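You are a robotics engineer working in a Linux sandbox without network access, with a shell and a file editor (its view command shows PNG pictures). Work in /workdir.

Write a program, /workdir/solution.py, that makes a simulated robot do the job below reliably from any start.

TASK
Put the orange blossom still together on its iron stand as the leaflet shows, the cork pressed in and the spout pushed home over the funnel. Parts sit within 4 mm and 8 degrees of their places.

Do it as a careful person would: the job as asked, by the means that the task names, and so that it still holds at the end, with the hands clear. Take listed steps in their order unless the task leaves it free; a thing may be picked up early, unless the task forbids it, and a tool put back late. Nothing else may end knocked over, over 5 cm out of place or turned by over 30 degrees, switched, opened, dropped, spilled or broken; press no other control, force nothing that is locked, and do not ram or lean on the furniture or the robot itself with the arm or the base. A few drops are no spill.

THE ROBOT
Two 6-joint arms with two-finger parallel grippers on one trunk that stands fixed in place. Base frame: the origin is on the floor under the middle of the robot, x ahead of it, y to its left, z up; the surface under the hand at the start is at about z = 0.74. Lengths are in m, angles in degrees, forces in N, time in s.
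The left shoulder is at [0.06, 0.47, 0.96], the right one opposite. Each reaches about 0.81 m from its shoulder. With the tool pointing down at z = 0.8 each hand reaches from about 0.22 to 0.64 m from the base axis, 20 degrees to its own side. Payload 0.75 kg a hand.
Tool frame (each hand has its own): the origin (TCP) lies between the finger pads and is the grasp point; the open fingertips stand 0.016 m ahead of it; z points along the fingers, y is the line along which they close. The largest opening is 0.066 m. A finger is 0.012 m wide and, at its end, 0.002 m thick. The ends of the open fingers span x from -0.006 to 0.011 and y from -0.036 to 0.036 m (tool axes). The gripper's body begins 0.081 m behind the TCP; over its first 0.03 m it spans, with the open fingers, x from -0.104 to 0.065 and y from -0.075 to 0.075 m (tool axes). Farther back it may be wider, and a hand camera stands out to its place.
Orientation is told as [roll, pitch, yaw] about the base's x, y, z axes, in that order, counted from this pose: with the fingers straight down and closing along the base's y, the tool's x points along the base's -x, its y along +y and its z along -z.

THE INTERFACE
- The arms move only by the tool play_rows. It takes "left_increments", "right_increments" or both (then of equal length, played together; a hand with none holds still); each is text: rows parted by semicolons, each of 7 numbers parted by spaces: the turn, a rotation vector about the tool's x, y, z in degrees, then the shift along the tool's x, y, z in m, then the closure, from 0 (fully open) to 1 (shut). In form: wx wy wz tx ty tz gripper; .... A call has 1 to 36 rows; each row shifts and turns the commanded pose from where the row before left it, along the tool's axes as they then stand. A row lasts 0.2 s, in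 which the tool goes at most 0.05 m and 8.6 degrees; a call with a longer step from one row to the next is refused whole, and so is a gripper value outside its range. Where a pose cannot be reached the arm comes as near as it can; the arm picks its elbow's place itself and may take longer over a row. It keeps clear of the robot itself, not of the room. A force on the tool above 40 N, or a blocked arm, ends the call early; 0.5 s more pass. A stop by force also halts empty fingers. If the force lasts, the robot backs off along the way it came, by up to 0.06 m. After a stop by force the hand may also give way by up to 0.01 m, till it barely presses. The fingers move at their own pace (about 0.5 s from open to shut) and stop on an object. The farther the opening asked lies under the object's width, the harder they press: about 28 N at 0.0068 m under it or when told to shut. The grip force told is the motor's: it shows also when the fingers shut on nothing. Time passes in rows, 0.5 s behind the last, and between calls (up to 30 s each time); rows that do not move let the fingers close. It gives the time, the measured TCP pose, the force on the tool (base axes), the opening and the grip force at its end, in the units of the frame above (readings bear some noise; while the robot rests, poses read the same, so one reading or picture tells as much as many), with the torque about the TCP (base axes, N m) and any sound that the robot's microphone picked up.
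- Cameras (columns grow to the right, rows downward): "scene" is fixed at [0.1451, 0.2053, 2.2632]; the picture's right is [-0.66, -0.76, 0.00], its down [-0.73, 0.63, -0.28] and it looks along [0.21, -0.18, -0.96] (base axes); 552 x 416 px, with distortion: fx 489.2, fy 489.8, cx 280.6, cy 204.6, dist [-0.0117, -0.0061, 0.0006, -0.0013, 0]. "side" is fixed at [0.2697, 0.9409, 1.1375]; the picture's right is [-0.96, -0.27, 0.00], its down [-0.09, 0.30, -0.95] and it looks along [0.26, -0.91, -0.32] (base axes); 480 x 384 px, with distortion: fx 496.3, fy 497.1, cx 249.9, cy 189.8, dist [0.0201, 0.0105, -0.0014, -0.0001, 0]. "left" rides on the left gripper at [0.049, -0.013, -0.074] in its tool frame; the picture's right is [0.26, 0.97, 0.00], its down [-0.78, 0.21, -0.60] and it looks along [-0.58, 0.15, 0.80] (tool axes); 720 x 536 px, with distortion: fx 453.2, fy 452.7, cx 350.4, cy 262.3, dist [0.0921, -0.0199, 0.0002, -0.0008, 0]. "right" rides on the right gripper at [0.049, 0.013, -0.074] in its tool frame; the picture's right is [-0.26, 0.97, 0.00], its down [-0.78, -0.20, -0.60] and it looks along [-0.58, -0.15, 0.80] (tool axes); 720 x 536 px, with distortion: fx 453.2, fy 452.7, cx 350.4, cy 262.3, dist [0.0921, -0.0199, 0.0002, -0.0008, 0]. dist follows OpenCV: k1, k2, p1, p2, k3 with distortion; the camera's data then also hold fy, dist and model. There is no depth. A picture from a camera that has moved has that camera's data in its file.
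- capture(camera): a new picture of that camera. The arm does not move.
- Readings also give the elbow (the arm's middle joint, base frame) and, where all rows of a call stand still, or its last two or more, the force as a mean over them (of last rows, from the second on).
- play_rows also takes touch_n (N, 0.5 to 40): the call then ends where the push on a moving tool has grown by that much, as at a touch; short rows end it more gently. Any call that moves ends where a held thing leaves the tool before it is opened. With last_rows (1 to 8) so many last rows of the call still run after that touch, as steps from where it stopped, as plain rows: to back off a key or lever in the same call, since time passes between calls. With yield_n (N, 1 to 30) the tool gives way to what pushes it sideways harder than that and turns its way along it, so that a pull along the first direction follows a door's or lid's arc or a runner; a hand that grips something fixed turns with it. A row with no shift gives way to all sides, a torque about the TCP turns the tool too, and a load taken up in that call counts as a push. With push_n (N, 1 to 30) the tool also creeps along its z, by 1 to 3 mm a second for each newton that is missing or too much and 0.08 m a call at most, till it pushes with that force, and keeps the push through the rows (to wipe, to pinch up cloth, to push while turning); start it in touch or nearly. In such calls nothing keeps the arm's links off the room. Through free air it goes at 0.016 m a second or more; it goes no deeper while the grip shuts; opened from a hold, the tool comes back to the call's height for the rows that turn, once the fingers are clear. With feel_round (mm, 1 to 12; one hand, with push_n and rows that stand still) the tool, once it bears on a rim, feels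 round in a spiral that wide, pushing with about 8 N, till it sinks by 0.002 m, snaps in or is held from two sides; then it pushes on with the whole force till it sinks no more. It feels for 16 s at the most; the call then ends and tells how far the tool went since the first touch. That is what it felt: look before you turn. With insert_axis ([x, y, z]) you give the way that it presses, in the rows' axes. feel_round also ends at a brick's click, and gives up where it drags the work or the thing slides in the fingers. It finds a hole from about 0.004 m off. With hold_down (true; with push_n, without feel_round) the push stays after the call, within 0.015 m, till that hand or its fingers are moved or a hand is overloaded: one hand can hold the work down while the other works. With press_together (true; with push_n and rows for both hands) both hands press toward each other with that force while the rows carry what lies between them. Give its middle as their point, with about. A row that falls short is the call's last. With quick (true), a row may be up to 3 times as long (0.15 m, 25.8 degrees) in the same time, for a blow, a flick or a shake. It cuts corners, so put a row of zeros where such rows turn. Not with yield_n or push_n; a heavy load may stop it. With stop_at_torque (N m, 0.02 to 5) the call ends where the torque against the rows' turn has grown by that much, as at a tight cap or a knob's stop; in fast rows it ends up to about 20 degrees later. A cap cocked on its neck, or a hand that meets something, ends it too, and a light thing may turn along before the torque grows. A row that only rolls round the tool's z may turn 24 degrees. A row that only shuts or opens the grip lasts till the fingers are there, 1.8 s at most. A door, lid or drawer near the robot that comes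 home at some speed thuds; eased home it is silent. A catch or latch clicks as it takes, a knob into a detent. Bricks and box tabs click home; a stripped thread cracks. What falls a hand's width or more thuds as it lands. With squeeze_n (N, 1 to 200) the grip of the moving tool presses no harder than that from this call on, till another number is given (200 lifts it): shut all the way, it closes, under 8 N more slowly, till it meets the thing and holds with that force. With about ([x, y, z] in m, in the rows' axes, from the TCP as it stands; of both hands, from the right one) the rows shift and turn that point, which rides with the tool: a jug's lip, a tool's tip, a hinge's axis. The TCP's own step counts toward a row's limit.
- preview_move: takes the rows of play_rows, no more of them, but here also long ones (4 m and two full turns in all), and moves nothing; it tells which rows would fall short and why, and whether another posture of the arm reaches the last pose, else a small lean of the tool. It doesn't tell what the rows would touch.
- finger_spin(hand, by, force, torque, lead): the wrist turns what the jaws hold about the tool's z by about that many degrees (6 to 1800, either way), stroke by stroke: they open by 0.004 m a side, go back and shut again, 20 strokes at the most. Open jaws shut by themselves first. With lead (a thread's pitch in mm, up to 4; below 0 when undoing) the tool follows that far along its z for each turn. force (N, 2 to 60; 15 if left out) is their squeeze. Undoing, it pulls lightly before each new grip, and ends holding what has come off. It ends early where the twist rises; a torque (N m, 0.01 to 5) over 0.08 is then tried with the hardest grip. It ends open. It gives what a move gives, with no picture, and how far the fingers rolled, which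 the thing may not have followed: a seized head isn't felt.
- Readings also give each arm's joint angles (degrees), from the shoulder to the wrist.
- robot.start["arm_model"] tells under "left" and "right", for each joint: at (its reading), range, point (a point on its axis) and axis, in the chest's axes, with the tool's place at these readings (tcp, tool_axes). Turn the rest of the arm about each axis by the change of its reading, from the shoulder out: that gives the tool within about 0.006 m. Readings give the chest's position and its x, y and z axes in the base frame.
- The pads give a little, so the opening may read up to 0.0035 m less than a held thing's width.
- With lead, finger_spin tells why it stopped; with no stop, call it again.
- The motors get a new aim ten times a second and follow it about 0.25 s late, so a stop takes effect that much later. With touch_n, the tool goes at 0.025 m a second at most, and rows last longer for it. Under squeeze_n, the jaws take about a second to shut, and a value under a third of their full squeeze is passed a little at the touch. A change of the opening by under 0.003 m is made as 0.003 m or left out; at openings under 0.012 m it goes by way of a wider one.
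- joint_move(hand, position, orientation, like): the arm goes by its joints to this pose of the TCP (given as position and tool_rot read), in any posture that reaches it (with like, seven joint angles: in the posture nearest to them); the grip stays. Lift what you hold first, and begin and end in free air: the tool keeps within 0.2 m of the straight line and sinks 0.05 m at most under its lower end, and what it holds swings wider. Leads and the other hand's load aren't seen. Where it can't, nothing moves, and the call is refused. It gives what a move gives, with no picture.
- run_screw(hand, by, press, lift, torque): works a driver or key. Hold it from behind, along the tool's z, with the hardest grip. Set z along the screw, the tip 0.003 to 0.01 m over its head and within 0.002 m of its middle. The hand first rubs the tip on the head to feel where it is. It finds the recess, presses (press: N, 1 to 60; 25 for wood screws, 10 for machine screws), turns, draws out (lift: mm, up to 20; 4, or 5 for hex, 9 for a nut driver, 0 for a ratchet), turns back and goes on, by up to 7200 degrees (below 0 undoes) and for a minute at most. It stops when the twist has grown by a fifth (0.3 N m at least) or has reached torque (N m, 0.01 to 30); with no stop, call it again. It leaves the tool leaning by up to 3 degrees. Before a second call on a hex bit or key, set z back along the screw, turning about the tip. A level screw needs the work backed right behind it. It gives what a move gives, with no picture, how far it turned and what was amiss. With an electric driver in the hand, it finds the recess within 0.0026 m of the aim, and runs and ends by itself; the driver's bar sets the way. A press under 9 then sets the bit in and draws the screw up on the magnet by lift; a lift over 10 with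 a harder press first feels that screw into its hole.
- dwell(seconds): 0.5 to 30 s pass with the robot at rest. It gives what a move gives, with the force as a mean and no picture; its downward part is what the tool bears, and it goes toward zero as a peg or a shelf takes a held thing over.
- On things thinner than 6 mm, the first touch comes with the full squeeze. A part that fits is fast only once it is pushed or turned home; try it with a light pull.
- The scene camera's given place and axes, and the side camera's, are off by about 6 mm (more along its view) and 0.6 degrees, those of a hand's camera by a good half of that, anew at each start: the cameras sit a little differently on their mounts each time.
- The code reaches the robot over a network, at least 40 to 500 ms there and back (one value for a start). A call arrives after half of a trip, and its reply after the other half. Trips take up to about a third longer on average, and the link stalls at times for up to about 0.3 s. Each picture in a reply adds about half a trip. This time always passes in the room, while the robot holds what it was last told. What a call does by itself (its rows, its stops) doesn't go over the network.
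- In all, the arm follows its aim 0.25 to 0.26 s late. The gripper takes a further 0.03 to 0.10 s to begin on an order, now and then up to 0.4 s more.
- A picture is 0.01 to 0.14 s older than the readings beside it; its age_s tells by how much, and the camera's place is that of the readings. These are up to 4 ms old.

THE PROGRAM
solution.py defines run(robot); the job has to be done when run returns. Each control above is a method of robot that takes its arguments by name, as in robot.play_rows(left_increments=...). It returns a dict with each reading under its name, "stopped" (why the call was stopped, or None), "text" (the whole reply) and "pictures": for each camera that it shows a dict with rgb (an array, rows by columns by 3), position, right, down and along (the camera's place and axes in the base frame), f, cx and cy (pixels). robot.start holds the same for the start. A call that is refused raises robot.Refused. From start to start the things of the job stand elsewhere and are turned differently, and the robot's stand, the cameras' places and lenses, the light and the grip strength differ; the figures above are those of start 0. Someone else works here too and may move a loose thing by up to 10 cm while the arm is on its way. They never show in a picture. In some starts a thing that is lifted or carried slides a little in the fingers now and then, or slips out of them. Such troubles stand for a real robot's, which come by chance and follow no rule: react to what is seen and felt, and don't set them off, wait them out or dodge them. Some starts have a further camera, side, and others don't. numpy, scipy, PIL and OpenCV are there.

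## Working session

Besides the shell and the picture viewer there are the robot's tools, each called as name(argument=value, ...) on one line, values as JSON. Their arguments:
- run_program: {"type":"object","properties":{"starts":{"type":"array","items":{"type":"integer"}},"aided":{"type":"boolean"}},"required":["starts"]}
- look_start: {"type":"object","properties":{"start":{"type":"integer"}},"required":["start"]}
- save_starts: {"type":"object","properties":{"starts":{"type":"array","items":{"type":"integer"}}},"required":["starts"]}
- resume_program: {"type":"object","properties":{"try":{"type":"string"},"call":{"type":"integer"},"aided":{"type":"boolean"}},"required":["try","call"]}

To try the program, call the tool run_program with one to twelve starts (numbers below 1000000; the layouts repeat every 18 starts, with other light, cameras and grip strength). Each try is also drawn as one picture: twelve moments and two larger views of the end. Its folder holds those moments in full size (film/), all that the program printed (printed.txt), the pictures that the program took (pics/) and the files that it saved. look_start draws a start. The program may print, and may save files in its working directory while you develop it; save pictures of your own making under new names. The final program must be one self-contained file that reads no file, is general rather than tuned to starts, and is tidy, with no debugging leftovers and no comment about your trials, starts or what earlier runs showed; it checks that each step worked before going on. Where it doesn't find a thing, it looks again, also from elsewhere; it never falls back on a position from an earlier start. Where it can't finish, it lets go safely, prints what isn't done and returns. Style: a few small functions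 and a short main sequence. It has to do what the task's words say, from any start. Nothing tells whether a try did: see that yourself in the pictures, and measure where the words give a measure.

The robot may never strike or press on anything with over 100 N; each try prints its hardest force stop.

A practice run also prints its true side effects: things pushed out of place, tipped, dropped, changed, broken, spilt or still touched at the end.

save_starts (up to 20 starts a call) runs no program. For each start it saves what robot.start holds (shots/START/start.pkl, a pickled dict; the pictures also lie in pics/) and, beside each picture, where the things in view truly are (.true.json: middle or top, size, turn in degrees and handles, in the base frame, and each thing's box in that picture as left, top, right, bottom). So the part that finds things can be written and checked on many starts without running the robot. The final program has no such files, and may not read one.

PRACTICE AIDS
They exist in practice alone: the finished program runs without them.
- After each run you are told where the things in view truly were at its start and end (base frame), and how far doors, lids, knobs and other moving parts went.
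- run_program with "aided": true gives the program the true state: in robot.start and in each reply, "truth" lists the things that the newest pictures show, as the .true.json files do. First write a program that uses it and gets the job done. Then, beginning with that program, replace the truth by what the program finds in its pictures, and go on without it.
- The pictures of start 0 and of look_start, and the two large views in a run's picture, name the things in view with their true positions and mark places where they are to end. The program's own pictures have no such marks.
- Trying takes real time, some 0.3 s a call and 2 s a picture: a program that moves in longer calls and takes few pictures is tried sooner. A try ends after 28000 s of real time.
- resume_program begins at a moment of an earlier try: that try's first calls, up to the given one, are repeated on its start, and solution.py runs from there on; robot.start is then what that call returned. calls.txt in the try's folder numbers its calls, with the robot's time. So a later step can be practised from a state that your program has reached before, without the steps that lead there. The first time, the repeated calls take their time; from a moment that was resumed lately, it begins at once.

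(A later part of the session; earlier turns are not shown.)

```bash
cd /workdir; cat src/c1_parts.py src/d_things.py
```

```text
# ---------------------------------------------------------------- the things on the table (mm)

# Grips are tool poses in a part's frame, on a place of the given width. Rests are the ways in which it
# can lie on the table, the usual one first. Its seat is its pose on its support, reached from the entry.
Kind = namedtuple("Kind", "shape rests grips width support seat entry", defaults=[None] * 5)
PAD = mm(3, 0, 8)
SEATS = (-60, 90)
CUP = (-86.2, 0, 80)


def grips(radius, heights, tilts, back=0, inward=0, rise=0):
    """Grips all round a part's axis that close along its radius, and rise by so many mm for each degree of tilt."""
    around, height, tilt, way, spin = grid(range(0, 360, 10), heights, tilts, (90, -90) if radius else (90,), (0, 180))
    ahead = np.sign(radius * way) * (tilt / 26) ** 3   # a leaning finger overlaps a wall behind its tip
    pinch = turn(2, around) @ mm(radius, ahead, height + rise * tilt) @ turn(1, inward)
    return pinch @ pointing(way, tilt, spin) @ mm(0, 0, -back) @ inv(PAD)


def sleeve_grips():
    side, roll, tilt, spin = grid((90, -90), (-30, -15, 0, 15, 30), range(-30, 61, 10), (0, 180))
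    return mm(24, 0, 0) @ turn(0, side + roll) @ pointing(180, tilt, spin) @ mm(0, 0, -4) @ inv(PAD)


def knob(low, high, top, stuff):
    return lathe([(7, low), (7, high)], stuff), lathe([(0, high), (10.7, high), (10.7, top - 1.5), (9.2, top), (0, top)], BRASS)


def seat_ring(x, outer, inner):
    profile = [(outer + .5, 4.4), (outer, 4.4), (outer, 16.8), (inner, 16.8), (inner - 2.2, 11.8), (inner - 2.2, 4.4), (inner - 2.7, 4.4)]
    return lathe(profile, IRON, (x, 0, 0))


def block(half, height):
    square = half * np.array([(-1, -1), (1, -1), (1, 1), (-1, 1)])
    return Shape(prism(square, 0, height, WOOD), lathe([(8, height), (8, height + .1), (7.9, height + .1), (7.9, height)], WOOD))


UPRIGHT = pose()
STEEP = (20, 30, 40, 50, 60)
KINDS = {
    "stand": Kind(
        Shape(prism(rounded([(-100.5, -33.9), (100.5, -17.5), (100.5, 17.5), (-100.5, 33.9)], 29.5), 0, 4.4, IRON),
              seat_ring(SEATS[0], 56.1, 53.1), seat_ring(SEATS[1], 33.5, 31)),
        [UPRIGHT], np.vstack([mm(x, 0, 0) @ grips(r, [16.5], STEEP) for x, r in zip(SEATS, (54, 32))]), 5),
    "boiler": Kind(
        Shape(lathe([(0, 0), (47.9, 0), (47.9, 14), (58.4, 25), (68.4, 39.5), (70.5, 54.8), (65.3, 71.5), (56.3, 83.6),
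                     (56.1, 100), (52.9, 100), (52.9, 90)], COPPER)),
        [UPRIGHT], grips(54.5, [91], STEEP, rise=0.1), 3.2, "stand", mm(SEATS[0], 0, 4.9), mm(0, 0, 12)),
    "pan": Kind(
        Shape(lathe([(48.3, 0), (50, 0), (50, 12), (59, 12), (64.7, 22), (64.7, 64.4), (72.7, 65), (72.7, 73), (72, 73), (70.2, 69),
                     (61, 69), (61, 16), (48.2, 16), (48.2, 0), (48.3, 0)], COPPER), band(64.7, 45.9, 2.5)),
        [UPRIGHT], grips(66.85, [67], (0, 10, 20, 30), -16, 15), 12.4, "boiler", mm(0, 0, 88), mm(0, 0, 12)),
    "sieve": Kind(
        Shape(lathe([(0, 0), (55.4, 0), (55.4, 3.4), (0, 3.4)], TIN), *knob(3.4, 16.7, 31, BRASS)),
        [UPRIGHT], grips(0, [26], (0, 10, 20, 25, 30, 35)), 21.4, "pan", mm(0, 0, 16), mm(0, 0, 57)),
    "ring": Kind(
        Shape(lathe([(61, 0), (68, 0), (68, 10), (60.2, 10), (60.2, 0), (61, 0)], CORK)),
        [UPRIGHT], grips(64.1, [14.5], STEEP), 7.8, "pan", mm(0, 0, 69), mm(0, 0, 4)),
    "cooler": Kind(
        Shape(lathe([(0, 0), (57.1, 0), (58.3, 5.6), (58.3, 16.9), (68.9, 16.9), (68.9, 21.5), (66.1, 24.1), (66.1, 105),
                     (62.9, 105), (62.9, 30)], COPPER), band(66.1, 50.1, 2),
              lathe([(8.8, 64), (8.8, 70), (4.7, 70), (4.7, 104), (3.7, 106), (0, 106)], BRASS, (0, 0, 31.9), (1, 0, 0)),
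              *pipe([(-65, 0, 47), (-80.2, 0, 47), (-84.4, 0, 48.8), (-86.2, 0, 53), (-86.2, 0, 61)], 5.9, BRASS),
              lathe([(5.9, -20), (10.4, -15), (10.4, 0), (7.3, 0), (7.3, -15), (0, -15)], BRASS, CUP)),
        [UPRIGHT], grips(64.5, [86], STEEP, rise=0.2), 3.2, "pan", mm(0, 0, 62.1), mm(0, 0, 17)),
    "cork": Kind(
        Shape(lathe([(0, 0), (5.8, 0), (7, 3.5), (7, 11.4), (11, 11.4), (11, 27), (0, 27)], CORK)),
        [mm(0, 0, 27) @ turn(0, 180), mm(0, 0, 11) @ turn(1, 90) @ mm(0, 0, -16)],
        grips(0, [15, 19], (30, 45, 60, 75, 90, 105, 120, 128, 135, 143, 150), 3), 22, "cooler", mm(*CUP) @ mm(0, 0, -10.2), mm(0, 0, 10.2)),
    "lid": Kind(
        Shape(lathe([(0, 0), (58.8, 0), (58.8, 7.1), (68, 7.1), (68, 8.8), (46, 17.4), (20, 22), (0, 24)], COPPER),
              *knob(23, 35.6, 50, COPPER)),
        [UPRIGHT], grips(0, [45], (10, *STEEP)), 21.2, "cooler", mm(0, 0, 98), mm(0, 0, 7)),
    "bottle": Kind(
        Shape(lathe([(0, 0), (26.8, 0), (26.8, 59.8), (21.8, 73.7), (11.4, 83.6), (11.4, 104), (7.8, 104), (7.8, 83.6)], GLASS)),
        [UPRIGHT, mm(0, 0, 26.8) @ turn(1, 90) @ mm(0, 0, -50)], grips(0, [94], range(10, 81, 10)), 22.8,
        "stand", mm(SEATS[1], 0, 4.9), mm(0, 0, 12)),
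    "funnel": Kind(
        Shape(lathe([(0, 0), (5.6, 0), (7, 4.1), (7, 12.7), (25.5, 35.7), (25.5, 46), (24.2, 46), (24.2, 37), (4.8, 19.7)], TIN),
              lathe([(4.8, 19), (4.8, 19.7), (0, 19.7)], GLASS)),   # the throat shows what lies under it
        [UPRIGHT, mm(0, 0, 18.8) @ turn(1, 62) @ mm(0, 0, -28)], grips(0, [41], range(10, 81, 10)), 51,
        "bottle", mm(0, 0, 86), mm(0, 0, 18)),
    "spout": Kind(
        Shape(lathe([(0, 30), (6.5, 30), (6.5, 0), (8.5, 0), (8.5, 36.6), (5, 43)], BRASS, axis=(1, 0, 0)),
              *pipe([(43, 0, 0), (65.4, 0, 0), (70.8, 0, -1.1), (75.5, 0, -4.2), (78.6, 0, -8.8), (79.7, 0, -14.3)], 5, COPPER),
              lathe([(5, 14.3), (5, 27), (0, 27)], COPPER, (79.7, 0, 0), (0, 0, -1))),
        [mm(0, 0, 8.2) @ turn(0, side) @ mm(-43, 0, 5) for side in (90, -90)], sleeve_grips(), 17,
        "cooler", mm(70, 0, 31.9), mm(36, 0, 0)),
    "cork block": Kind(block(22, 18), [UPRIGHT]),
    "funnel block": Kind(block(25, 22), [UPRIGHT]),
}
ORDER = ("boiler", "pan", "sieve", "ring", "cooler", "cork", "lid", "bottle", "funnel", "spout")
BLOCKS = ("cork block", "funnel block")
OBLONG = ("stand", "spout", *BLOCKS)
WEIGHTS = {"cooler": 4.5, "boiler": 2.5, "pan": 2.2}   # N; the others are light


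# ---------------------------------------------------------------- poses that are known only so well

def spread(shift, degrees):
    """Standard deviations of a pose: mm along and degrees about three axes."""
    return np.r_[np.broadcast_to(shift, 3) / 1000, np.radians(np.broadcast_to(degrees, 3))]


class Doubt:
    """The joint covariance of all things' poses, six states for each: a Kalman filter's memory."""

    def __init__(self):
        self.P, self.things = np.zeros((0, 0)), []

    def add(self, thing):
        self.things.append(thing)
        self.P = np.pad(self.P, (0, 6))
        return slice(len(self.P) - 6, len(self.P))

    def correct(self, step):
        for thing in self.things:
            if step[thing.slot].any():
                thing.correct(step[thing.slot])

    def save(self):
        return self.P.copy(), [(thing.parent, thing.local) for thing in self.things]

    def restore(self, saved):
        self.P = saved[0].copy()
        for thing, (parent, local) in zip(self.things, saved[1]):
            thing.parent, thing.local = parent, local


class Thing:
    """A pose that rides on its parent's, or lies in the room, perhaps with a shape."""

    round = False   # whether it looks the same however it is turned about its z axis

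    def __init__(self, doubt, parent=None, local=UPRIGHT, unsure=0, shape=None):
        self.doubt, self.shape, self.slot = doubt, shape, doubt.add(self)
        self.put(parent, local, unsure)

    def put(self, parent, local, unsure):
        self.parent, self.local = parent, local
        self.loosen(unsure, kept=0)

    def loosen(self, unsure, kept=1):
        P = self.doubt.P
        P[self.slot] *= kept
        P[:, self.slot] *= kept
        P[self.slot, self.slot] += np.diag(np.broadcast_to(unsure, 6) ** 2)

    def correct(self, step):
        self.local = nudged(self.local, step)

    @property
    def at(self):
        return self.parent.at @ self.local if self.parent else self.local

    def own_slopes(self):
        return np.kron(np.eye(2), self.parent.at[:3, :3]) if self.parent else np.eye(6)

    def slopes(self):
        """How each state of the filter nudges this pose."""
        J = np.zeros((6, len(self.doubt.P)))
        if self.parent:
            J = self.parent.slopes()
            J[:3] += np.cross(J[3:].T, self.at[:3, 3] - self.parent.at[:3, 3]).T
        J[:, self.slot] = self.own_slopes()
        return J

    def cast(self, eye, rays):
        at = self.at
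        return self.shape.cast(apply(inv(at), eye), rays @ at[:3, :3])


class Joints(Thing):
    """An arm's joints; what is unsure is how far their true angles lie off the readings."""

    def __init__(self, doubt, side):
        self.side, self.read, self.known = side, np.zeros(6), (None, None)
        super().__init__(doubt, Thing(doubt, unsure=spread(3.5, 0.1)), np.zeros(6), np.radians([1, 1, 1, 2.2, 2.2, 2.2]))

    def correct(self, step):
        self.local = self.local + np.degrees(step)

    @property
    def angles(self):
        return self.read + self.local

    def geometry(self):
        angles = self.angles
        if not np.array_equal(angles, self.known[0]):
            self.known = angles, (links(self.side, angles)[6], joint_slopes(self.side, angles))
        return self.known[1]

    @property
    def at(self):
        return self.parent.at @ self.geometry()[0]

    def own_slopes(self):
        return self.geometry()[1]


class Part(Thing):
    """A thing on the table. It is lost while its place is not known, and may lie askew once it has fallen."""

    def __init__(self, doubt, name):
        self.name, self.kind, self.lost, self.fallen = name, KINDS[name], True, False
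        self.round = name not in (*OBLONG, "cooler")
        super().__init__(doubt, shape=self.kind.shape, local=pose((0, 0, -1)))

    def skin(self):
        return apply(self.at, self.shape.skin)

    def freedom(self):
        """How far it may shift unseen: anyhow if it is held or has fallen, else only sideways."""
        steady = not self.fallen and (self.parent is None or isinstance(self.parent, Part))
        return spread((3, 3, 0), (0, 0, 2)) if steady else spread(3, 2)

    def middle(self):
        return apply(self.at, self.shape.middle)


class Balls:
    """Rows of x, y, z and radius that can hide things from a camera."""

    def __init__(self, balls):
        self.balls = balls

    def cast(self, eye, rays):
        offset = self.balls[:, :3] - eye
        along = rays @ offset.T
        hit = (along > 0) & ((offset * offset).sum(1) - along * along < self.balls[:, 3] ** 2)
        return np.where(hit, along - self.balls[:, 3], np.inf).min(1), np.full(len(rays), UNKNOWN)
```

```bash
cd /workdir; cat src/e_view.py src/f_arm.py
```

```text
# ---------------------------------------------------------------- fitting shapes to pictures

FAIR, SURE = 0.4, 0.58   # the least agreement of edges on which a thing counts as seen again, or as found afresh
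CHANCE = np.random.default_rng(0)


def tones(rgb):
    """Redness, warmth and darkness of colours."""
    r, g, b = np.moveaxis(rgb, -1, 0)
    y = (r + g) / 2
    return np.stack([(r - g) / (r + g + 20), (y - b) / (y + b + 20), -np.log((r + g + b) / 3 + 12) / 2], -1)


def sample(image, pixels):
    pixels = np.float32(pixels)
    return cv2.remap(image, pixels[..., 0], pixels[..., 1], cv2.INTER_LINEAR, borderMode=cv2.BORDER_REPLICATE)


class View:
    """A picture without distortion, and the lens that took it."""

    def __init__(self, picture, lens):
        self.lens, self.blurred = lens, {}
        K = np.array([[picture["f"], 0, picture["cx"]], [0, picture.get("fy", picture["f"]), picture["cy"]], [0, 0, 1]])
        distortion, self.size = np.array(picture.get("dist", np.zeros(5)), float), picture["rgb"].shape[1::-1]
        self.K = cv2.getOptimalNewCameraMatrix(K, distortion, self.size, 0)[0]
        maps = cv2.initUndistortRectifyMap(K, distortion, None, self.K, self.size, cv2.CV_32FC1)
        rgb = cv2.remap(np.float32(picture["rgb"]), *maps, cv2.INTER_CUBIC, borderMode=cv2.BORDER_REPLICATE)
        self.rgb = np.maximum(cv2.GaussianBlur(rgb, (0, 0), 0.6), 0)

    @property
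    def eye(self):
        return self.lens.at[:3, 3]

    def tones(self, blur):
        if blur not in self.blurred:
            self.blurred[blur] = cv2.GaussianBlur(tones(self.rgb), (0, 0), blur)
        return self.blurred[blur]

    def project(self, points):
        p = apply(inv(self.lens.at), points) @ self.K.T
        return p[..., :2] / np.maximum(p[..., 2:], 1e-3)

    def rays(self, pixels):
        return unit(np.c_[pixels, np.ones(len(pixels))] @ np.linalg.inv(self.K).T) @ self.lens.at[:3, :3].T

    def inside(self, pixels, margin=8):
        return ((pixels > margin) & (pixels + 1 + margin < self.size)).all(-1)

    def cast(self, things, pixels):
        """Distance and material of the nearest of the things at each pixel."""
        eye, rays = self.eye, self.rays(pixels)
        far, stuff = np.array([thing.cast(eye, rays) for thing in things]).swapaxes(0, 1)
        return far.min(0), np.where(np.isfinite(far.min(0)), stuff[far.argmin(0), np.arange(len(pixels))], BACKGROUND).astype(int)


class Edges:
    """Points on the edges of a thing that a view should show, with the step of tones due at each."""

    def __init__(self, view, thing, others=(), apart=4):
        self.view, self.thing = view, thing
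        eye = apply(inv(thing.at), view.eye)
        self.local = thing.shape.edges(eye, max(1, round(1000 * apart * norm(thing.shape.middle - eye) / view.K[0, 0])))
        whole = len(self.local)
        self.local = self.local[view.inside(view.project(self.points()))]
        proud = self.points() + 0.0003 * self.turned(6)
        everything = [thing, *(other for other in others if other is not thing)]
        self.local = self.local[view.cast(everything, view.project(proud))[0] > np.linalg.norm(proud - view.eye, axis=1) - 0.0005]
        pixels, normals = self.pixels()
        before, after = view.cast(everything, np.vstack([pixels - normals, pixels + normals]))[1].reshape(2, -1)
        usable = (np.maximum(before, after) != BACKGROUND) & (np.maximum(before, after) != UNKNOWN)
        self.local, self.due = self.local[usable], (LOOKS[after] - LOOKS[before])[usable]
        self.weights = np.minimum(np.linalg.norm(self.due, axis=1) + 0.15, 0.6)
        self.length, self.share = apart * len(self.local), len(self.local) / max(whole, 1)

    def turned(self, column):
        return self.local[:, column:column + 3] @ self.thing.at[:3, :3].T

    def points(self):
        return apply(self.thing.at, self.local[:, :3])

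    def pixels(self):
        """Where the points fall in the picture, and the edges' normals there."""
        points = self.points()
        pixels = self.view.project(points)
        along = unit(self.view.project(points + 1e-4 * self.turned(3)) - pixels)
        return pixels, np.c_[along[:, 1], -along[:, 0]]

    def merit(self, step):
        """How well steps of tones (points x trials x 3) match those that are due, from 0 to 1."""
        size = np.linalg.norm(self.due, axis=1)[:, None]
        matched = np.clip(np.einsum("nkc,nc->nk", step, unit(self.due)) / (0.6 * size + 1e-6), 0, 1)
        contrast, known = (step * step).sum(2), np.minimum(size / 0.18, 1)
        return known * matched + (1 - known) * 0.8 * contrast / (contrast + 0.05 ** 2)

    def search(self, reach):
        """For each point, the steps of colour within reach pixels across its edge: where, and how fitting."""
        pixels, normals = self.pixels()
        steps = np.arange(-reach - 2, reach + 3)
        lines = pixels[:, None] + steps[:, None] * normals[:, None]
        along = np.c_[-normals[:, 1], normals[:, 0]][:, None]
        rgb = sum(sample(self.view.rgb, lines + d * along) for d in (-1.5, 0, 1.5)) / 3
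        slope = np.linalg.norm(rgb[:, 2:] - rgb[:, :-2], axis=2)
        a, b, c = slope[:, :-2], slope[:, 1:-1], slope[:, 2:]
        offset = steps[2:-2] + np.clip((a - c) / (2 * (a - 2 * b + c) - 1e-6), -.5, .5)
        tone = tones(rgb)
        merit = self.merit(tone[:, 4:] - tone[:, :-4]) * (b >= a) * (b > c) * b / (b + 3)
        return pixels[:, None] + offset[..., None] * normals[:, None], merit

    def pulls(self, places, merit, width):
        """Each point's distance (pixels) to the steps found near it, and the trust in that."""
        pixels, normals = self.pixels()
        gaps = np.einsum("nkc,nc->nk", places - pixels[:, None], normals)
        weights = merit ** 2 * np.exp(-0.5 * (gaps / width) ** 2)
        total = weights.sum(1)
        return (weights * gaps).sum(1) / (total + 1e-9), total / (total + 0.1)

    def shifts(self, reach, count):
        """The best few shifts (pixels) that lay the points on fitting steps of colour, and their scores."""
        pixels, normals = self.pixels()
        blur = max(1, round(reach / 16))
        line = np.arange(-reach, reach + 1e-6, 1.5 * blur)
        trials = np.c_[*grid(line, line)]
        before, after = (sample(self.view.tones(blur), pixels[:, None] + trials + d * blur * normals[:, None]) for d in (-1.5, 1.5))
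        score = np.float32(self.weights @ self.merit(after - before) / self.weights.sum())
        peaks = np.flatnonzero(score >= cv2.dilate(score.reshape(len(line), -1), np.ones((5, 5), np.uint8)).ravel())
        return [(score[i], trials[i]) for i in peaks[np.argsort(-score[peaks])[:count]]]

    def slopes(self):
        """How each state of the filter moves each point across its edge, in pixels."""
        lens, points = self.view.lens, self.points()
        x, y, z = apply(inv(lens.at), points).T
        n = self.pixels()[1] * np.diag(self.view.K)[:2]
        push = (np.c_[n, -(n[:, 0] * x + n[:, 1] * y) / z] / z[:, None]) @ lens.at[:3, :3].T
        twist = np.cross(self.turned(0), push)
        if self.thing.round:
            twist -= np.outer(twist @ self.thing.at[:3, 2], self.thing.at[:3, 2])
        return (np.c_[push, twist] @ self.thing.slopes()
                - np.c_[push, np.cross(points - lens.at[:3, 3], push)] @ lens.slopes())

    def vagueness(self):
        """By how many pixels the points may lie off."""
        J = self.slopes()
        return float(np.sqrt(np.percentile(((J @ self.thing.doubt.P) * J).sum(1), 90)))

    def agreement(self):
        """The share of the edges that the picture bears out."""
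        return float(self.weights @ self.pulls(*self.search(3), 1.2)[1] / self.weights.sum()) if self.length else 0.0


def refine(view, thing, others, widest, shift=None, start=0):
    """Corrects all poses till the thing's edges lie on those in the picture; gives their agreement."""
    doubt = thing.doubt
    moved, P = np.zeros(len(doubt.P)) + start, doubt.P

    def pull(edges, gaps, weights):
        J = edges.slopes()
        A = (J.T * weights) @ J
        after = np.linalg.solve(np.eye(len(moved)) + doubt.P @ A, doubt.P)
        step = after @ (J.T @ (weights * gaps) + A @ moved) - moved
        doubt.correct(step)
        moved[:] += step
        return (after + after.T) / 2

    for width in [w for w in (11, 7, 4.5, 3, 1.8, 1.1) if w <= max(widest, 1.8)]:
        edges = Edges(view, thing, others, max(4, 1.5 * width))
        if shift is not None:
            pull(edges, edges.pixels()[1] @ shift, np.full(len(edges.local), 0.02))
            edges, shift = Edges(view, thing, others, max(4, 1.5 * width)), None
        if len(edges.local) < 4:
            return 0.0
        steps = edges.search(int(2 * width + 1))
        for _ in range(3):
            gaps, trust = edges.pulls(*steps, width)
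            P = pull(edges, gaps, trust / (width + 0.7) ** 2)
    surprise = moved @ np.linalg.solve(doubt.P + 1e-12 * np.eye(len(moved)), moved)
    doubt.P = P
    return edges.agreement() - 0.004 * max(0, surprise - 25)


def fits(view, thing, others, start=0):
    """Fits of a thing from where it stands and from the best shifts: the agreement of each, and the poses after it."""
    edges, doubt = Edges(view, thing, others, 7), thing.doubt
    if edges.length:
        vague, before = edges.vagueness(), doubt.save()
        shifts = edges.shifts(min(2.5 * vague, 70), 2) if vague > 4 else []
        for widest, shift in [(min(2.5 * vague, 11), None), *((7, shift) for _, shift in shifts)]:
            doubt.restore(before)
            yield refine(view, thing, others, widest, shift, start), doubt.save()


def far_fits(view, thing, others):
    """Fits of a thing that may have shifted unseen: from where it stands, and from chance poses if it is vague."""
    doubt = thing.doubt
    thing.loosen(thing.freedom())
    vague, before = Edges(view, thing, others, 7).vagueness(), doubt.save()
    starts = CHANCE.multivariate_normal(np.zeros(len(doubt.P)), doubt.P, 10, check_valid="ignore", method="eigh")
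    for start in [0 * starts[0], *starts[:len(starts) * (vague > 25)]]:
        doubt.restore(before)
        doubt.correct(start)
        yield from fits(view, thing, others, start)


def track(view, thing, others, least=FAIR):
    """Fits a thing that should be about where it is thought to be; gives the agreement of the best fit."""
    doubt = thing.doubt
    before = doubt.save()
    score, after = max(fits(view, thing, others), key=lambda fit: fit[0], default=(0, None))
    if score < SURE and after and isinstance(thing, Part):
        doubt.restore(before)
        better = (fit for fit in far_fits(view, thing, others) if fit[0] > max(score, FAIR) + SURE - FAIR)
        score, after = max(better, key=lambda fit: fit[0], default=(score, after))
    doubt.restore(after if score > least else before)
    return score


# ---------------------------------------------------------------- the arms

WIDEST = 0.066
PLAY = np.array([0.14, 1.1, 0.5, 0.13, 0.22, 0.18])   # degrees that friction holds each joint off its command
WOBBLE = spread(1.5, 0.4)                             # what the joints' offsets leave unexplained
SLIP = spread((2.5, 0.7, 2.5), (3, 4, 3))             # how far a part may shift between the pads
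DOWNWARD = np.diag([-1.0, 1, -1])                     # the tool's axes at zero roll, pitch and yaw


def read_pose(reply, name):
    R = Rotation.from_euler("xyz", reply[name + "_tool_rot"], degrees=True).as_matrix()
    return pose(reply[name + "_position"], R @ DOWNWARD)


class Arm:
    """An arm with its hand and camera. It is steered in true joint angles, with friction and sag made up for."""

    def __init__(self, doubt, name, side, reply):
        self.name, self.side, self.joints = name, side, Joints(doubt, side)
        self.tool = Thing(doubt, self.joints, unsure=WOBBLE)
        self.lens = Thing(doubt, self.tool, camera_mount(side), spread(3, 0.3))
        self.fingers = [Thing(doubt, self.tool, shape=Shape(finger(way))) for way in (1, -1)]
        self.pad = Thing(doubt, self.tool, PAD)
        self.aim, self.sag, self.free_sag, self.slack = read_pose(reply, name), np.zeros(6), np.zeros(6), np.zeros(6)
        self.opening, self.held = WIDEST, None
        self.joints.read = joints_for(side, self.aim)
        self.read(reply)

    def read(self, reply):
        before = self.joints.at
        self.joints.read, self.gap = joints_for(self.side, read_pose(reply, self.name)), reply[self.name + "_finger_gap"]
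        self.force = np.array(reply[self.name + "_contact_force"])
        step = change(before, self.joints.at)
        kept = np.exp(-norm(step[:3]) / 0.4 - norm(step[3:]) / 2)
        self.tool.local = nudged(UPRIGHT, kept * change(UPRIGHT, self.tool.local))
        self.tool.loosen(WOBBLE * np.sqrt(1 - kept ** 2), kept)
        for jaw, way in zip(self.fingers, (1, -1)):
            jaw.put(self.tool, pose((0, way * self.gap / 2, 0)), spread((0, 0.2, 0), 0))

    def hold(self, part, grip):
        self.pad.put(self.tool, PAD, SLIP)
        part.put(self.pad, inv(grip @ PAD), 0)
        self.held = part

    def holds(self):
        """Whether the fingers stand as far apart as the held part is wide."""
        return self.held is not None and max(0.0007, self.held.kind.width / 1000 - 0.007) < self.gap < WIDEST - 0.003

    @property
    def grip(self):
        """The tool's pose in the frame of the part that it holds."""
        return inv(self.pad.local @ self.held.local)

    def solve(self, tools):
        """The joint angles that put the tool at these poses."""
        return joints_for(self.side, inv(self.joints.parent.at) @ tools @ inv(self.tool.local))

    def leeway(self, angles):
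        """By how many degrees the joints keep within their limits."""
        return np.minimum(angles - LOWEST, HIGHEST - angles).min(-1)

    def reserve(self, angles, weight, place):
        """The shoulder's strength that is left with a weight at a place: 1 is enough, 0 is none."""
        lever = np.linalg.norm((place - shoulder(self.side))[..., :2], axis=-1)
        return (STRONGEST - strain(self.side, angles) - weight * lever) / 0.8

    def balls(self, angles, gap, load=None):
        """The balls that fill hand and forearm, then points of a load: their places, radii and the room wanted."""
        poses = self.joints.parent.at @ links(self.side, angles)
        hand = hand_balls(self.side, gap)
        if load is not None:
            hand = np.vstack([hand, np.c_[load, np.zeros(len(load)), np.full(len(load), 0.012)]])
        places = np.concatenate([apply(poses[..., 6, :, :] @ self.tool.local, hand[:, :3]),
                                 apply(poses[..., 2, :, :], FOREARM_BALLS[:, :3])], -2)
        return places, *np.vstack([hand, FOREARM_BALLS])[:, 3:].T

    def bulk(self):
        """The arm as it stands, without its fingers: rows of x, y, z and radius."""
        places, radii, _ = self.balls(self.joints.angles, self.gap)
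        return np.c_[places, radii][FINGER_BALLS:]

    def knuckles(self):
        """The fingers' roots, which hide part of the hand's own view."""
        y = self.gap / 2 + np.arange(0.018, 0.05, 0.007)
        return np.array([(*apply(self.tool.at, (0.017, y, -0.049)), 0.012) for y in (*y, *-y)])

    def lag(self):
        return joints_for(self.side, self.aim) - self.joints.read

    def learn(self, moved):
        """Takes the sag from how far the joints trail their command after a move."""
        lag = self.lag()
        self.sag = self.sag + np.minimum(abs(moved), 1) * (lag - self.sag - PLAY * self.slack)
        self.sag = np.clip(np.clip(self.sag, lag - PLAY, lag + PLAY), -5.5, 5.5)

    def commands(self, path):
        """The poses to command for a path of joint angles."""
        commands, self.slack = [], np.clip((self.lag() - self.sag) / PLAY, -1, 1)
        for before, angles in zip([self.joints.angles, *path], path):
            self.slack = np.clip(self.slack + (angles - before) / 0.15, -1, 1)
            commands.append(angles - self.joints.local + self.sag + PLAY * self.slack)
        return links(self.side, np.array(commands))[:, 6]

    def rows(self, commands):
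        rows = []
        for command in commands:
            step = change(UPRIGHT, inv(self.aim) @ command)
            self.aim = command
            rows.append(" ".join(f"{v:.6f}" for v in (*np.degrees(step[3:]), *step[:3], 1 - self.opening / WIDEST)))
        return rows

    def distance(self, tool):
        step = change(self.tool.at, tool)
        return max(norm(step[:3]), 0.15 * norm(step[3:]))

    def line(self, tool, count):
        """Joint angles along the straight way to a pose."""
        path = self.solve(between(self.tool.at, tool, np.arange(1, count + 1) / count))
        if self.leeway(path).min() < min(-3, self.leeway(self.joints.angles) - 1):
            raise Trouble(f"a pose is out of the {self.name} arm's reach")
        return path


def in_short_steps(starts, paths):
    """Paths of poses of equal length, with more poses put in wherever a step of one is too long for a row."""
    longer = [[] for _ in paths]
    for poses in zip(*paths):
        steps = [change(a, b) for a, b in zip(starts, poses)]
        count = int(max(max(norm(s[:3]) / 0.045, np.degrees(norm(s[3:])) / 8) for s in steps)) + 1
        for path, a, b in zip(longer, starts, poses):
            path.extend(between(a, b, np.arange(1, count + 1) / count))
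        starts = poses
    return longer
```

```bash
cd /workdir; cat src/g_bench.py src/h_find.py
```

```text
# ---------------------------------------------------------------- the robot at its table

FAR = 0.70                                             # the leaflet and the wall stand beyond this x
TRUNK = 0.19, 0.89                                     # the robot's own body fills the room behind this x, under this z
LEVERS = np.radians([0.6, 0.6, 0.45, 0.3, 0.3, 0.3])   # about how far a degree of each joint carries the hand


class Room:
    """What an arm has to keep clear of: the trunk, the table, the parts on it and perhaps the other arm."""

    def __init__(self, bench, skip=(), arm=None):
        self.skins = [part.skin() for part in bench.parts.values() if part not in skip]
        self.tree = cKDTree(np.vstack(self.skins))
        self.floor = TABLE + (0 if bench.surveyed else 0.12)
        self.arm = np.c_[*arm.balls(arm.joints.angles, arm.gap)[:2]][np.r_[:FINGER_BALLS:4, FINGER_BALLS:FINGER_BALLS + 19]] if arm else None

    def around(self, places, radii):
        """The free distance round each ball."""
        free = np.minimum(self.tree.query(places, distance_upper_bound=0.1)[0], places[..., 2] - self.floor)
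        free = np.minimum(free, (places[..., ::2] - TRUNK).max(-1))
        if self.arm is not None:
            gaps = cdist(places.reshape(-1, 3), self.arm[:, :3]) - self.arm[:, 3]
            free = np.minimum(free, gaps.min(1).reshape(free.shape))
        return free - radii


class Bench:
    """The robot, and all that it knows of its arms and the things before it."""

    def __init__(self, robot):
        self.robot, self.doubt, self.surveyed, self.snapped, self.troubles = robot, Doubt(), False, False, 0
        self.top, self.berth = free_top(robot.start["pictures"]["scene"]), None   # the berth is the stand's chosen pose
        self.arms = [Arm(self.doubt, name, side, robot.start) for name, side in (("left", 1), ("right", -1))]
        self.parts = {name: Part(self.doubt, name) for name in KINDS}

    def other(self, arm):
        return self.arms[arm is self.arms[0]]

    def whim(self, count):
        """Chance numbers to add to costs, so that a step that went wrong is tried in another way."""
        return min(self.troubles, 3) * CHANCE.random(count)

    def play(self, paths):
        """Runs the arms along paths of joint angles, one row for each."""
        commands = in_short_steps([arm.aim for arm in paths], [arm.commands(path) for arm, path in paths.items()])
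        for first in range(0, len(commands[0]), 36):
            aims = {arm: arm.aim for arm in paths}
            rows = {arm.name + "_increments": "; ".join(arm.rows(c[first:first + 36])) for arm, c in zip(paths, commands)}
            try:
                reply = self.robot.play_rows(**rows)
            except self.robot.Refused as why:
                for arm in paths:
                    arm.aim = aims[arm]
                raise Trouble(f"a move was refused ({why})") from why
            self.snapped |= "snap" in str(reply.get("heard"))
            for arm in self.arms:
                arm.read(reply)
            cut_short = reply["stopped"] or next((key for key in reply if "out of reach" in key), None)
            if cut_short:
                for arm in paths:
                    self.regain(arm)
                raise Trouble(f"the arm stopped ({cut_short})")

    def regain(self, arm):
        """Tells an arm outright to rest where it is, since a stop leaves its command unknown."""
        arm.sag = arm.free_sag
        angles = arm.joints.read + arm.sag
        arm.aim = links(arm.side, angles)[6]
        turned = Rotation.from_matrix(arm.aim[:3, :3] @ DOWNWARD).as_euler("xyz", degrees=True)
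        try:
            arm.read(self.robot.joint_move(hand=arm.name, position=arm.aim[:3, 3].tolist(), orientation=turned.tolist(),
                                           like=np.insert(angles, 2, 0).tolist()))
        except self.robot.Refused:
            arm.aim = links(arm.side, arm.joints.read)[6]

    def follow(self, paths):
        """Runs the arms along paths and learns how far their joints sag under what they bear."""
        before = {arm: arm.joints.read for arm in paths}
        self.play(paths)
        for arm in paths:
            arm.learn(arm.joints.read - before[arm])

    def move(self, tools, pace=0.004, within=0.001, tries=1):
        """Takes arms straight to their poses, by pace metres a row; further tries make up for what is missing."""
        for _ in range(tries):
            count = int(max(arm.distance(tool) for arm, tool in tools.items()) / pace) + 1
            self.follow({arm: arm.line(tool, count) for arm, tool in tools.items()})
            if all(arm.distance(tool) < within for arm, tool in tools.items()):
                return

    def relax(self, arm):
        """Stops an arm from pressing on anything: it is commanded as it last was in free air."""
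        arm.sag = arm.free_sag
        self.play({arm: [arm.joints.angles] * 3})

    def grip(self, arm, opening):
        arm.opening = min(opening, WIDEST)
        self.play({arm: [arm.joints.angles] * 4})

    def travel(self, arm, tool):
        """Goes to a pose by the shortest way that keeps well clear of everything."""
        start, end = arm.joints.angles, arm.solve(tool)
        room = Room(self, [arm.held], self.other(arm))
        load = None if arm.held is None else apply(inv(arm.grip), thinned(arm.held.shape.skin, 0.02))
        gap = max(arm.gap, arm.opening)
        places, radii, _ = arm.balls(np.array([start, end]), gap, load)
        least, far = min(0.012, room.around(places, radii).min() - 0.003), max(FAR, (places[..., 0] + radii).max())
        best = (np.inf, None)
        for corners in sorted(detours(arm, start, end), key=length):
            if length(corners) >= best[0]:
                break
            path = strung(corners, 0.015)
            places = arm.balls(path, gap, load)[0]
            free = room.around(places, radii).min(1)
            beyond = np.maximum((places[..., 0] + radii).max(1) - far, 0)
            cost = length(corners) + 4 * (np.maximum(0.04 - free, 0) + beyond).sum() + 200 * max(least - free.min(), 0)
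            if arm.held is not None:
                middles = (links(arm.side, path)[:, 6] @ inv(arm.grip))[:, :3, 3]
                cost += 0.1 * np.maximum(0.8 - arm.reserve(path, WEIGHTS.get(arm.held.name, 0), middles), 0).sum()
            if free.min() > least - 0.006 and cost < best[0]:
                best = (cost, corners)
        if best[1] is None:
            raise Trouble(f"the {arm.name} arm has no free way")
        self.follow({arm: strung(best[1], 0.035 if arm.held is None else 0.025, pause=2)})
        arm.free_sag = arm.sag

    def park(self, arm):
        home = pose((0.32, 0.47 * arm.side, 1.1)) @ pointing(0, 10)
        if norm(change(arm.tool.at, home)[:3]) > 0.04:
            self.travel(arm, home)

    def viewpoint(self, arm, point, reach, steepness, shun=()):
        """A tool pose from which the camera sees a point from about that far and steeply, and not from shunned bearings."""
        bearing, slope, far, spin = grid(range(-135, 136, 15), range(10, 81, 10), reach * np.array([.8, 1, 1.25, 1.6, 2]), range(-90, 91, 30))
        sight = arm.lens.local @ frame((0, -0.2, 1))
        sight = frame(sight[:3, 2], p=sight[:3, 3])
        eyes = pose(point) @ pointing(bearing, 90 - slope, spin) @ mm(0, 0, -1000 * far)
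        angles = arm.solve(eyes @ inv(sight))
        cost = abs(slope - steepness) / 25 + 2.5 * abs(np.log(far / reach)) + abs(spin) / 120
        cost += abs((angles - arm.joints.angles) * LEVERS).max(1) / 2 + np.maximum(15 - arm.leeway(angles), 0) / 15
        cost += sum(np.maximum(60 - abs(wrap(bearing - b)), 0) / 25 for b in shun) + 0.6 * self.whim(len(cost))
        chosen = [i for i in np.argsort(cost) if arm.leeway(angles[i]) > 2][:400]
        room = Room(self, [], self.other(arm))
        places, radii, _ = arm.balls(angles[chosen], WIDEST)
        free = (room.around(places, radii).min(1) > 0.035) & ((places[..., 0] + radii).max(1) < FAR)
        lines = point + unit(eyes[chosen, :3, 3] - point)[:, None] * np.linspace(0.11, 0.8 * reach, 8)[:, None]
        cost = cost[chosen] + np.maximum(0.04 - room.around(lines, 0).min(1), 0) / 0.015
        if not free.any():
            raise Trouble(f"the {arm.name} camera has no free view")
        best = np.array(chosen)[free][cost[free].argmin()]
        return eyes[best] @ inv(sight), bearing[best]

    def watch(self, arm, point, reach=0.24, steepness=30, shun=()):
        """Takes the camera to look at a point; gives the bearing along which it looks."""
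        tool, bearing = self.viewpoint(arm, point, reach, steepness, shun)
        arm.opening = WIDEST
        self.travel(arm, tool)
        return bearing

    def scenery(self, arm):
        """All that may show in the arm's camera."""
        parts = [part for part in self.parts.values() if not part.lost]
        return [*parts, *self.arms[0].fingers, *self.arms[1].fingers, Balls(np.vstack([self.other(arm).bulk(), arm.knuckles()]))]

    def look(self, arm, least=FAIR):
        """Fits the known things in a new picture, the plainest first, and looks for lost ones; gives the parts seen."""
        view = View(self.robot.capture(camera=arm.name)["pictures"][arm.name], arm.lens)
        scenery = self.scenery(arm)
        for thing in (*self.parts.values(), self.arms[0].pad, self.arms[1].pad):
            thing.loosen(spread(0.1, (0.05, 0.05, 0)))
        shown = {thing: Edges(view, thing, scenery, 7) for thing in scenery[:-1] if thing not in arm.fingers}
        scores = {thing: track(view, thing, scenery, FAIR if isinstance(thing, Part) else SURE)
                  for thing in sorted(shown, key=lambda t: -shown[t].weights.sum())
                  if shown[thing].length > (70 if shown[thing].share > 0.12 else 250)}
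        bearing = [part.parent for part in self.parts.values()]
        for thing, score in scores.items():
            if thing.parent is None and thing not in bearing and score < FAIR and shown[thing].share > 0.5:
                thing.lost = True
        lost = [part for part in self.parts.values() if part.lost]
        for _, group in itertools.groupby(sorted(lost, key=rank), rank):
            Search(view, self.scenery(arm), self.top).find(group)
        self.hook(arm, view, scores, shown, lost)
        return [part for part in self.parts.values() if not part.lost and (part in lost or scores.get(part, 0) > least)]

    def hook(self, *a): pass

    def calibrate(self, arm):
        """Finds how the camera sits on the hand, from the open fingers in its picture."""
        view = View(self.robot.capture(camera=arm.name)["pictures"][arm.name], arm.lens)
        jaws = Thing(self.doubt, arm.tool, shape=Shape(*(Prism(*(apply(jaw.local, end) for end in jaw.shape.prisms[0][:2]), HAND)
                                                         for jaw in arm.fingers)))
        return track(view, jaws, [])


def detours(arm, start, end):
    """Ways between two postures, as lists of corners: straight, or raised and drawn in on the way."""
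    tools = links(arm.side, np.array([start, end]))[:, 6]
    inward = unit((shoulder(arm.side) - tools[:, :3, 3]) * (1, 1, 0))
    yield [start, end]
    for lift, pull in zip(*grid((0, 0.04, 0.08, 0.13, 0.19, 0.26), (0, 0.07, 0.15))):
        first, second = np.clip(joints_for(arm.side, shifted(tools, lift * UP + pull * inward)), LOWEST, HIGHEST)
        yield from ([start, first, end], [start, second, end], [start, first, second, end])


def length(corners):
    return abs(np.diff(corners, axis=0) * LEVERS).max(1).sum()


def strung(corners, pace, pause=0):
    """Postures along the corners, pace metres apart, pausing at each."""
    legs = [np.linspace(a, b, 2 + int(length([a, b]) / pace))[1:] for a, b in zip(corners, corners[1:])]
    return np.vstack([np.vstack([leg, *[leg[-1]] * pause]) for leg in legs])


# ---------------------------------------------------------------- finding things on the table

LARGE = 0.058   # parts of a greater radius lie flat on the table, and aren't mistaken for the leaflet's drawings
CELL = 0.004
CELLS = np.stack(np.meshgrid(np.arange(0.2, 0.9, CELL), np.arange(-0.76, 0.76, CELL), TABLE, indexing="ij"), -1)[:, :, 0]


class Search:
    """Looks in one view for parts whose place isn't known: first by their colour, then by their edges."""

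    def __init__(self, view, scenery, top):
        self.view, self.scenery, self.top = view, scenery, top
        width, height = np.array(view.size) // 4
        rows, columns = grid(range(height), range(width))
        hidden = np.isfinite(view.cast(scenery, 4.0 * np.c_[columns, rows] + 1.5)[0]).reshape(height, width)
        self.bare = 1 - cv2.resize(cv2.dilate(np.float32(hidden), None), view.size)
        tone, bare = self.from_above(0)
        bluish = tone[(bare > 0.5) & (tone[..., 0] < 0) & (tone[..., 1] < -0.01)]
        self.table = np.median(bluish, 0) if len(bluish) else np.zeros(3)

    def from_above(self, height):
        """The tones on a level plane, and where it shows over the table."""
        pixels = self.view.project(CELLS + height * UP)
        shown = self.view.inside(pixels, 0) & (CELLS[..., 0] > self.top[0, 0] - 0.035)
        return sample(self.view.tones(1), pixels), sample(self.bare, pixels) * shown

    def likeness(self, tone, stuff):
        weights = np.array([1.3, 1, 0.4])
        off = np.linalg.norm((tone - self.table - FILLS[stuff]) * weights, axis=-1)
        width = 0.3 * np.linalg.norm(FILLS[stuff] * weights, axis=-1) + 0.04 + 0.04 * (stuff == BACKGROUND)
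        return np.exp(-0.5 * (off / width) ** 2)

    def clues(self, shape, rest):
        """Where a patch of the shape's colour and size lies on the table: the best few places for its middle."""
        middle = apply(rest, shape.middle)
        radii = np.linalg.norm((apply(rest, shape.skin) - middle)[:, :2], axis=1) / CELL
        outer = np.percentile(radii, 90)
        line = np.arange(-int(1.2 * outer + 5), int(1.2 * outer + 5) + 1)
        r = np.hypot(*np.meshgrid(line, line))
        inside, border = (r > radii.min() - 0.5) & (r < outer), (r > 1.2 * outer + 1) & (r < line[-1])
        tone, bare = self.from_above(middle[2])
        alike, blank = (self.likeness(tone, stuff) for stuff in ((shape.prisms or shape.lathes)[0].stuff, BACKGROUND))
        patch = cv2.filter2D(np.maximum(alike - blank, 0) * bare, -1, inside / inside.sum())
        clear = cv2.filter2D(blank * bare + 0.6 * (1 - bare), -1, border / border.sum())
        score = np.float32(patch * clear * ((CELLS[..., 0] < self.top[1, 0] + 0.005) | (shape.radius > LARGE)))
        peaks = np.flatnonzero((score > 0.06) & (score >= cv2.dilate(score, np.ones((len(line) // 2,) * 2, np.uint8))))
        return CELLS.reshape(-1, 3)[peaks[np.argsort(-score.ravel()[peaks])[:3]]] + middle[2] * UP

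    def lay(self, part, lying, pixel):
        """Puts the part on the table, lying so, with its middle at that pixel."""
        middle, eye, ray = apply(lying, part.shape.middle), self.view.eye, self.view.rays(pixel[None])[0]
        height, tilt = (6, 7) if part.fallen else (0.3, 0.2) if part.shape.radius > LARGE else (1.5, 2)
        unsure = spread((30, 30, height), (tilt, tilt, 20))
        part.put(None, shifted(lying, eye + ray * (TABLE + middle[2] - eye[2]) / ray[2] - middle), unsure)

    def guesses(self, part, rest, place):
        """The best few ways to lay the part near a place: (score, lying, pixel)."""
        steps = 1 if part.name not in OBLONG and abs(rest[2, 2]) > 0.99 else 24
        pixel, found = self.view.project(place), []
        reach = (0.3 * part.shape.radius + 0.006) * self.view.K[0, 0] / norm(place - self.view.eye)
        for lying in turn(2, np.arange(steps) * 360 / steps) @ rest:
            self.lay(part, lying, pixel)
            edges = Edges(self.view, part, self.scenery, 4 + 60 * part.shape.radius)
            if edges.share > 0.25:
                found += [(score, lying, pixel + shift) for score, shift in edges.shifts(reach, 1 if steps > 1 else 2)]
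        return sorted((guess for guess in found if guess[0] > 0.3), key=lambda guess: -guess[0])[:3]

    def swivel(self, part):
        """Turns a round part about its axis to where its fittings show."""
        def support(local):
            part.local = local
            edges = Edges(self.view, part, self.scenery, 3)
            return edges.weights @ (edges.pulls(*edges.search(4), 1.8)[1] - 0.5)
        part.local = max(part.local @ turn(2, np.arange(0, 360, 5)), key=support)
        part.loosen(spread(0, (0, 0, 5)))
        return refine(self.view, part, self.scenery, 4.5)

    def covering(self, part):
        """How much of the part shows, how well that has its colour, and how well its surroundings have the table's."""
        corners = self.view.project(part.skin())
        low, high = corners.min(0), corners.max(0)
        step = max((high - low).max() / 40, 1)
        pixels = np.stack(np.meshgrid(*(np.arange(a - 6 * step, b + 6 * step, step) for a, b in zip(low, high))), -1)
        far, stuff = (x.reshape(pixels.shape[:2]) for x in self.view.cast([part], pixels.reshape(-1, 2)))
        hidden = self.view.cast(self.scenery, pixels.reshape(-1, 2))[0].reshape(far.shape)
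        shown = self.view.inside(pixels) & (np.isinf(hidden) | (far < hidden))
        within = np.isfinite(far)
        around = cv2.dilate(np.uint8(within), None, iterations=5) > cv2.dilate(np.uint8(within), None)
        eye, rays = self.view.eye, self.view.rays(pixels.reshape(-1, 2))
        around &= (eye[0] + rays[:, 0] * (TABLE - eye[2]) / rays[:, 2] > self.top[0, 0] - 0.025).reshape(far.shape)
        alike = self.likeness(sample(self.view.tones(1), pixels), stuff)
        return (shown[within].mean(), *((alike * (zone & shown)).sum() / ((zone & shown).sum() + 1) for zone in (within, around)))

    def fit(self, part, lying, pixel):
        """Fits the part from this start; gives how sure it is that the part lies there."""
        self.lay(part, lying, pixel)
        score = refine(self.view, part, self.scenery, 7)
        if score < FAIR:
            return 0
        shown, coloured, bare = self.covering(part)
        enough = 0.55 if part.shape.radius > LARGE else 0.85
        return score * min(1, shown / enough) ** 2 * min(1, coloured / 0.45) * min(1, bare / 0.6)

    def trials(self, part):
        """Ways in which the part may lie in the view: how sure each is, the part, its lying and its pixel."""
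        doubt, found = part.doubt, []
        before = doubt.save()
        for rare, rest in enumerate(part.kind.rests):
            for place in self.clues(part.shape, rest):
                for _, lying, pixel in self.guesses(part, rest, place):
                    score = self.fit(part, lying, pixel) - 0.08 * rare
                    lying = turn(2, np.degrees(change(lying, part.at)[5])) @ lying
                    found.append((score, part, lying, self.view.project(part.middle())))
                    doubt.restore(before)
                doubt.restore(before)
        return found

    def find(self, parts):
        """Places those of the parts that show, the surest and largest first."""
        trials = [trial for part in parts for trial in self.trials(part) if trial[0] > SURE]
        for _, part, lying, pixel in sorted(trials, key=lambda trial: -trial[0] - trial[1].shape.radius):
            if part.lost:
                before = part.doubt.save()
                part.lost = self.fit(part, lying, pixel) < SURE or any(overlap(part, other) for other in self.scenery)
                if part.lost:
                    part.doubt.restore(before)
                    continue
                if part.name == "cooler":
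                    self.swivel(part)
                self.scenery.append(part)


def rank(part):
    """Large parts are looked for first, then the blocks, so that they aren't taken for the small ones."""
    return 0 if part.shape.radius > LARGE else 1 if part.name in BLOCKS else 2


def free_top(picture):
    """The least and greatest x and y of the table top before the leaflet."""
    axes = np.c_[picture["right"], picture["down"], picture["along"]]
    view = View(picture, Thing(Doubt(), local=pose(picture["position"], axes)))
    tone, x, y = sample(view.tones(1), view.project(CELLS)), CELLS[..., 0], CELLS[..., 1]
    amid = tone[(abs(x - 0.5) < 0.15) & (abs(y) < 0.4)]
    table = np.median(amid[amid[:, 1] < np.median(amid[:, 1])], 0)
    bare = np.linalg.norm((tone - table) * (1, 1, 0.1), axis=-1) < 0.05
    paper = np.uint8(~bare & (tone[..., 2] < table[2] + 0.03) & (x > 0.6) & (abs(y) < 0.4))
    _, labels, stats, _ = cv2.connectedComponentsWithStats(cv2.morphologyEx(paper, cv2.MORPH_CLOSE, np.ones((3, 3))))
    far = x[labels == 1 + stats[1:, 4].argmax()].min() if stats[1:, 4].max(initial=0) > 300 else FAR
    x, y = x[bare.mean(1) > 0.25, 0], y[0, bare.mean(0) > 0.25]
    return np.array([(x.min(initial=0.32) + 0.025, y.min(initial=-0.5) + 0.025), (far - 0.02, y.max(initial=0.5) - 0.025)])


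def overlap(part, other):
    """Whether two parts take up much the same room."""
    if not isinstance(other, Part) or norm(part.middle() - other.middle()) > part.shape.radius + other.shape.radius:
        return False
    small, large = sorted((part, other), key=lambda p: p.shape.radius)
    sides = ConvexHull(large.skin()).equations
    return ((small.skin() @ sides[:, :3].T + sides[:, 3]).max(1) < 0.002).mean() > 0.45
```

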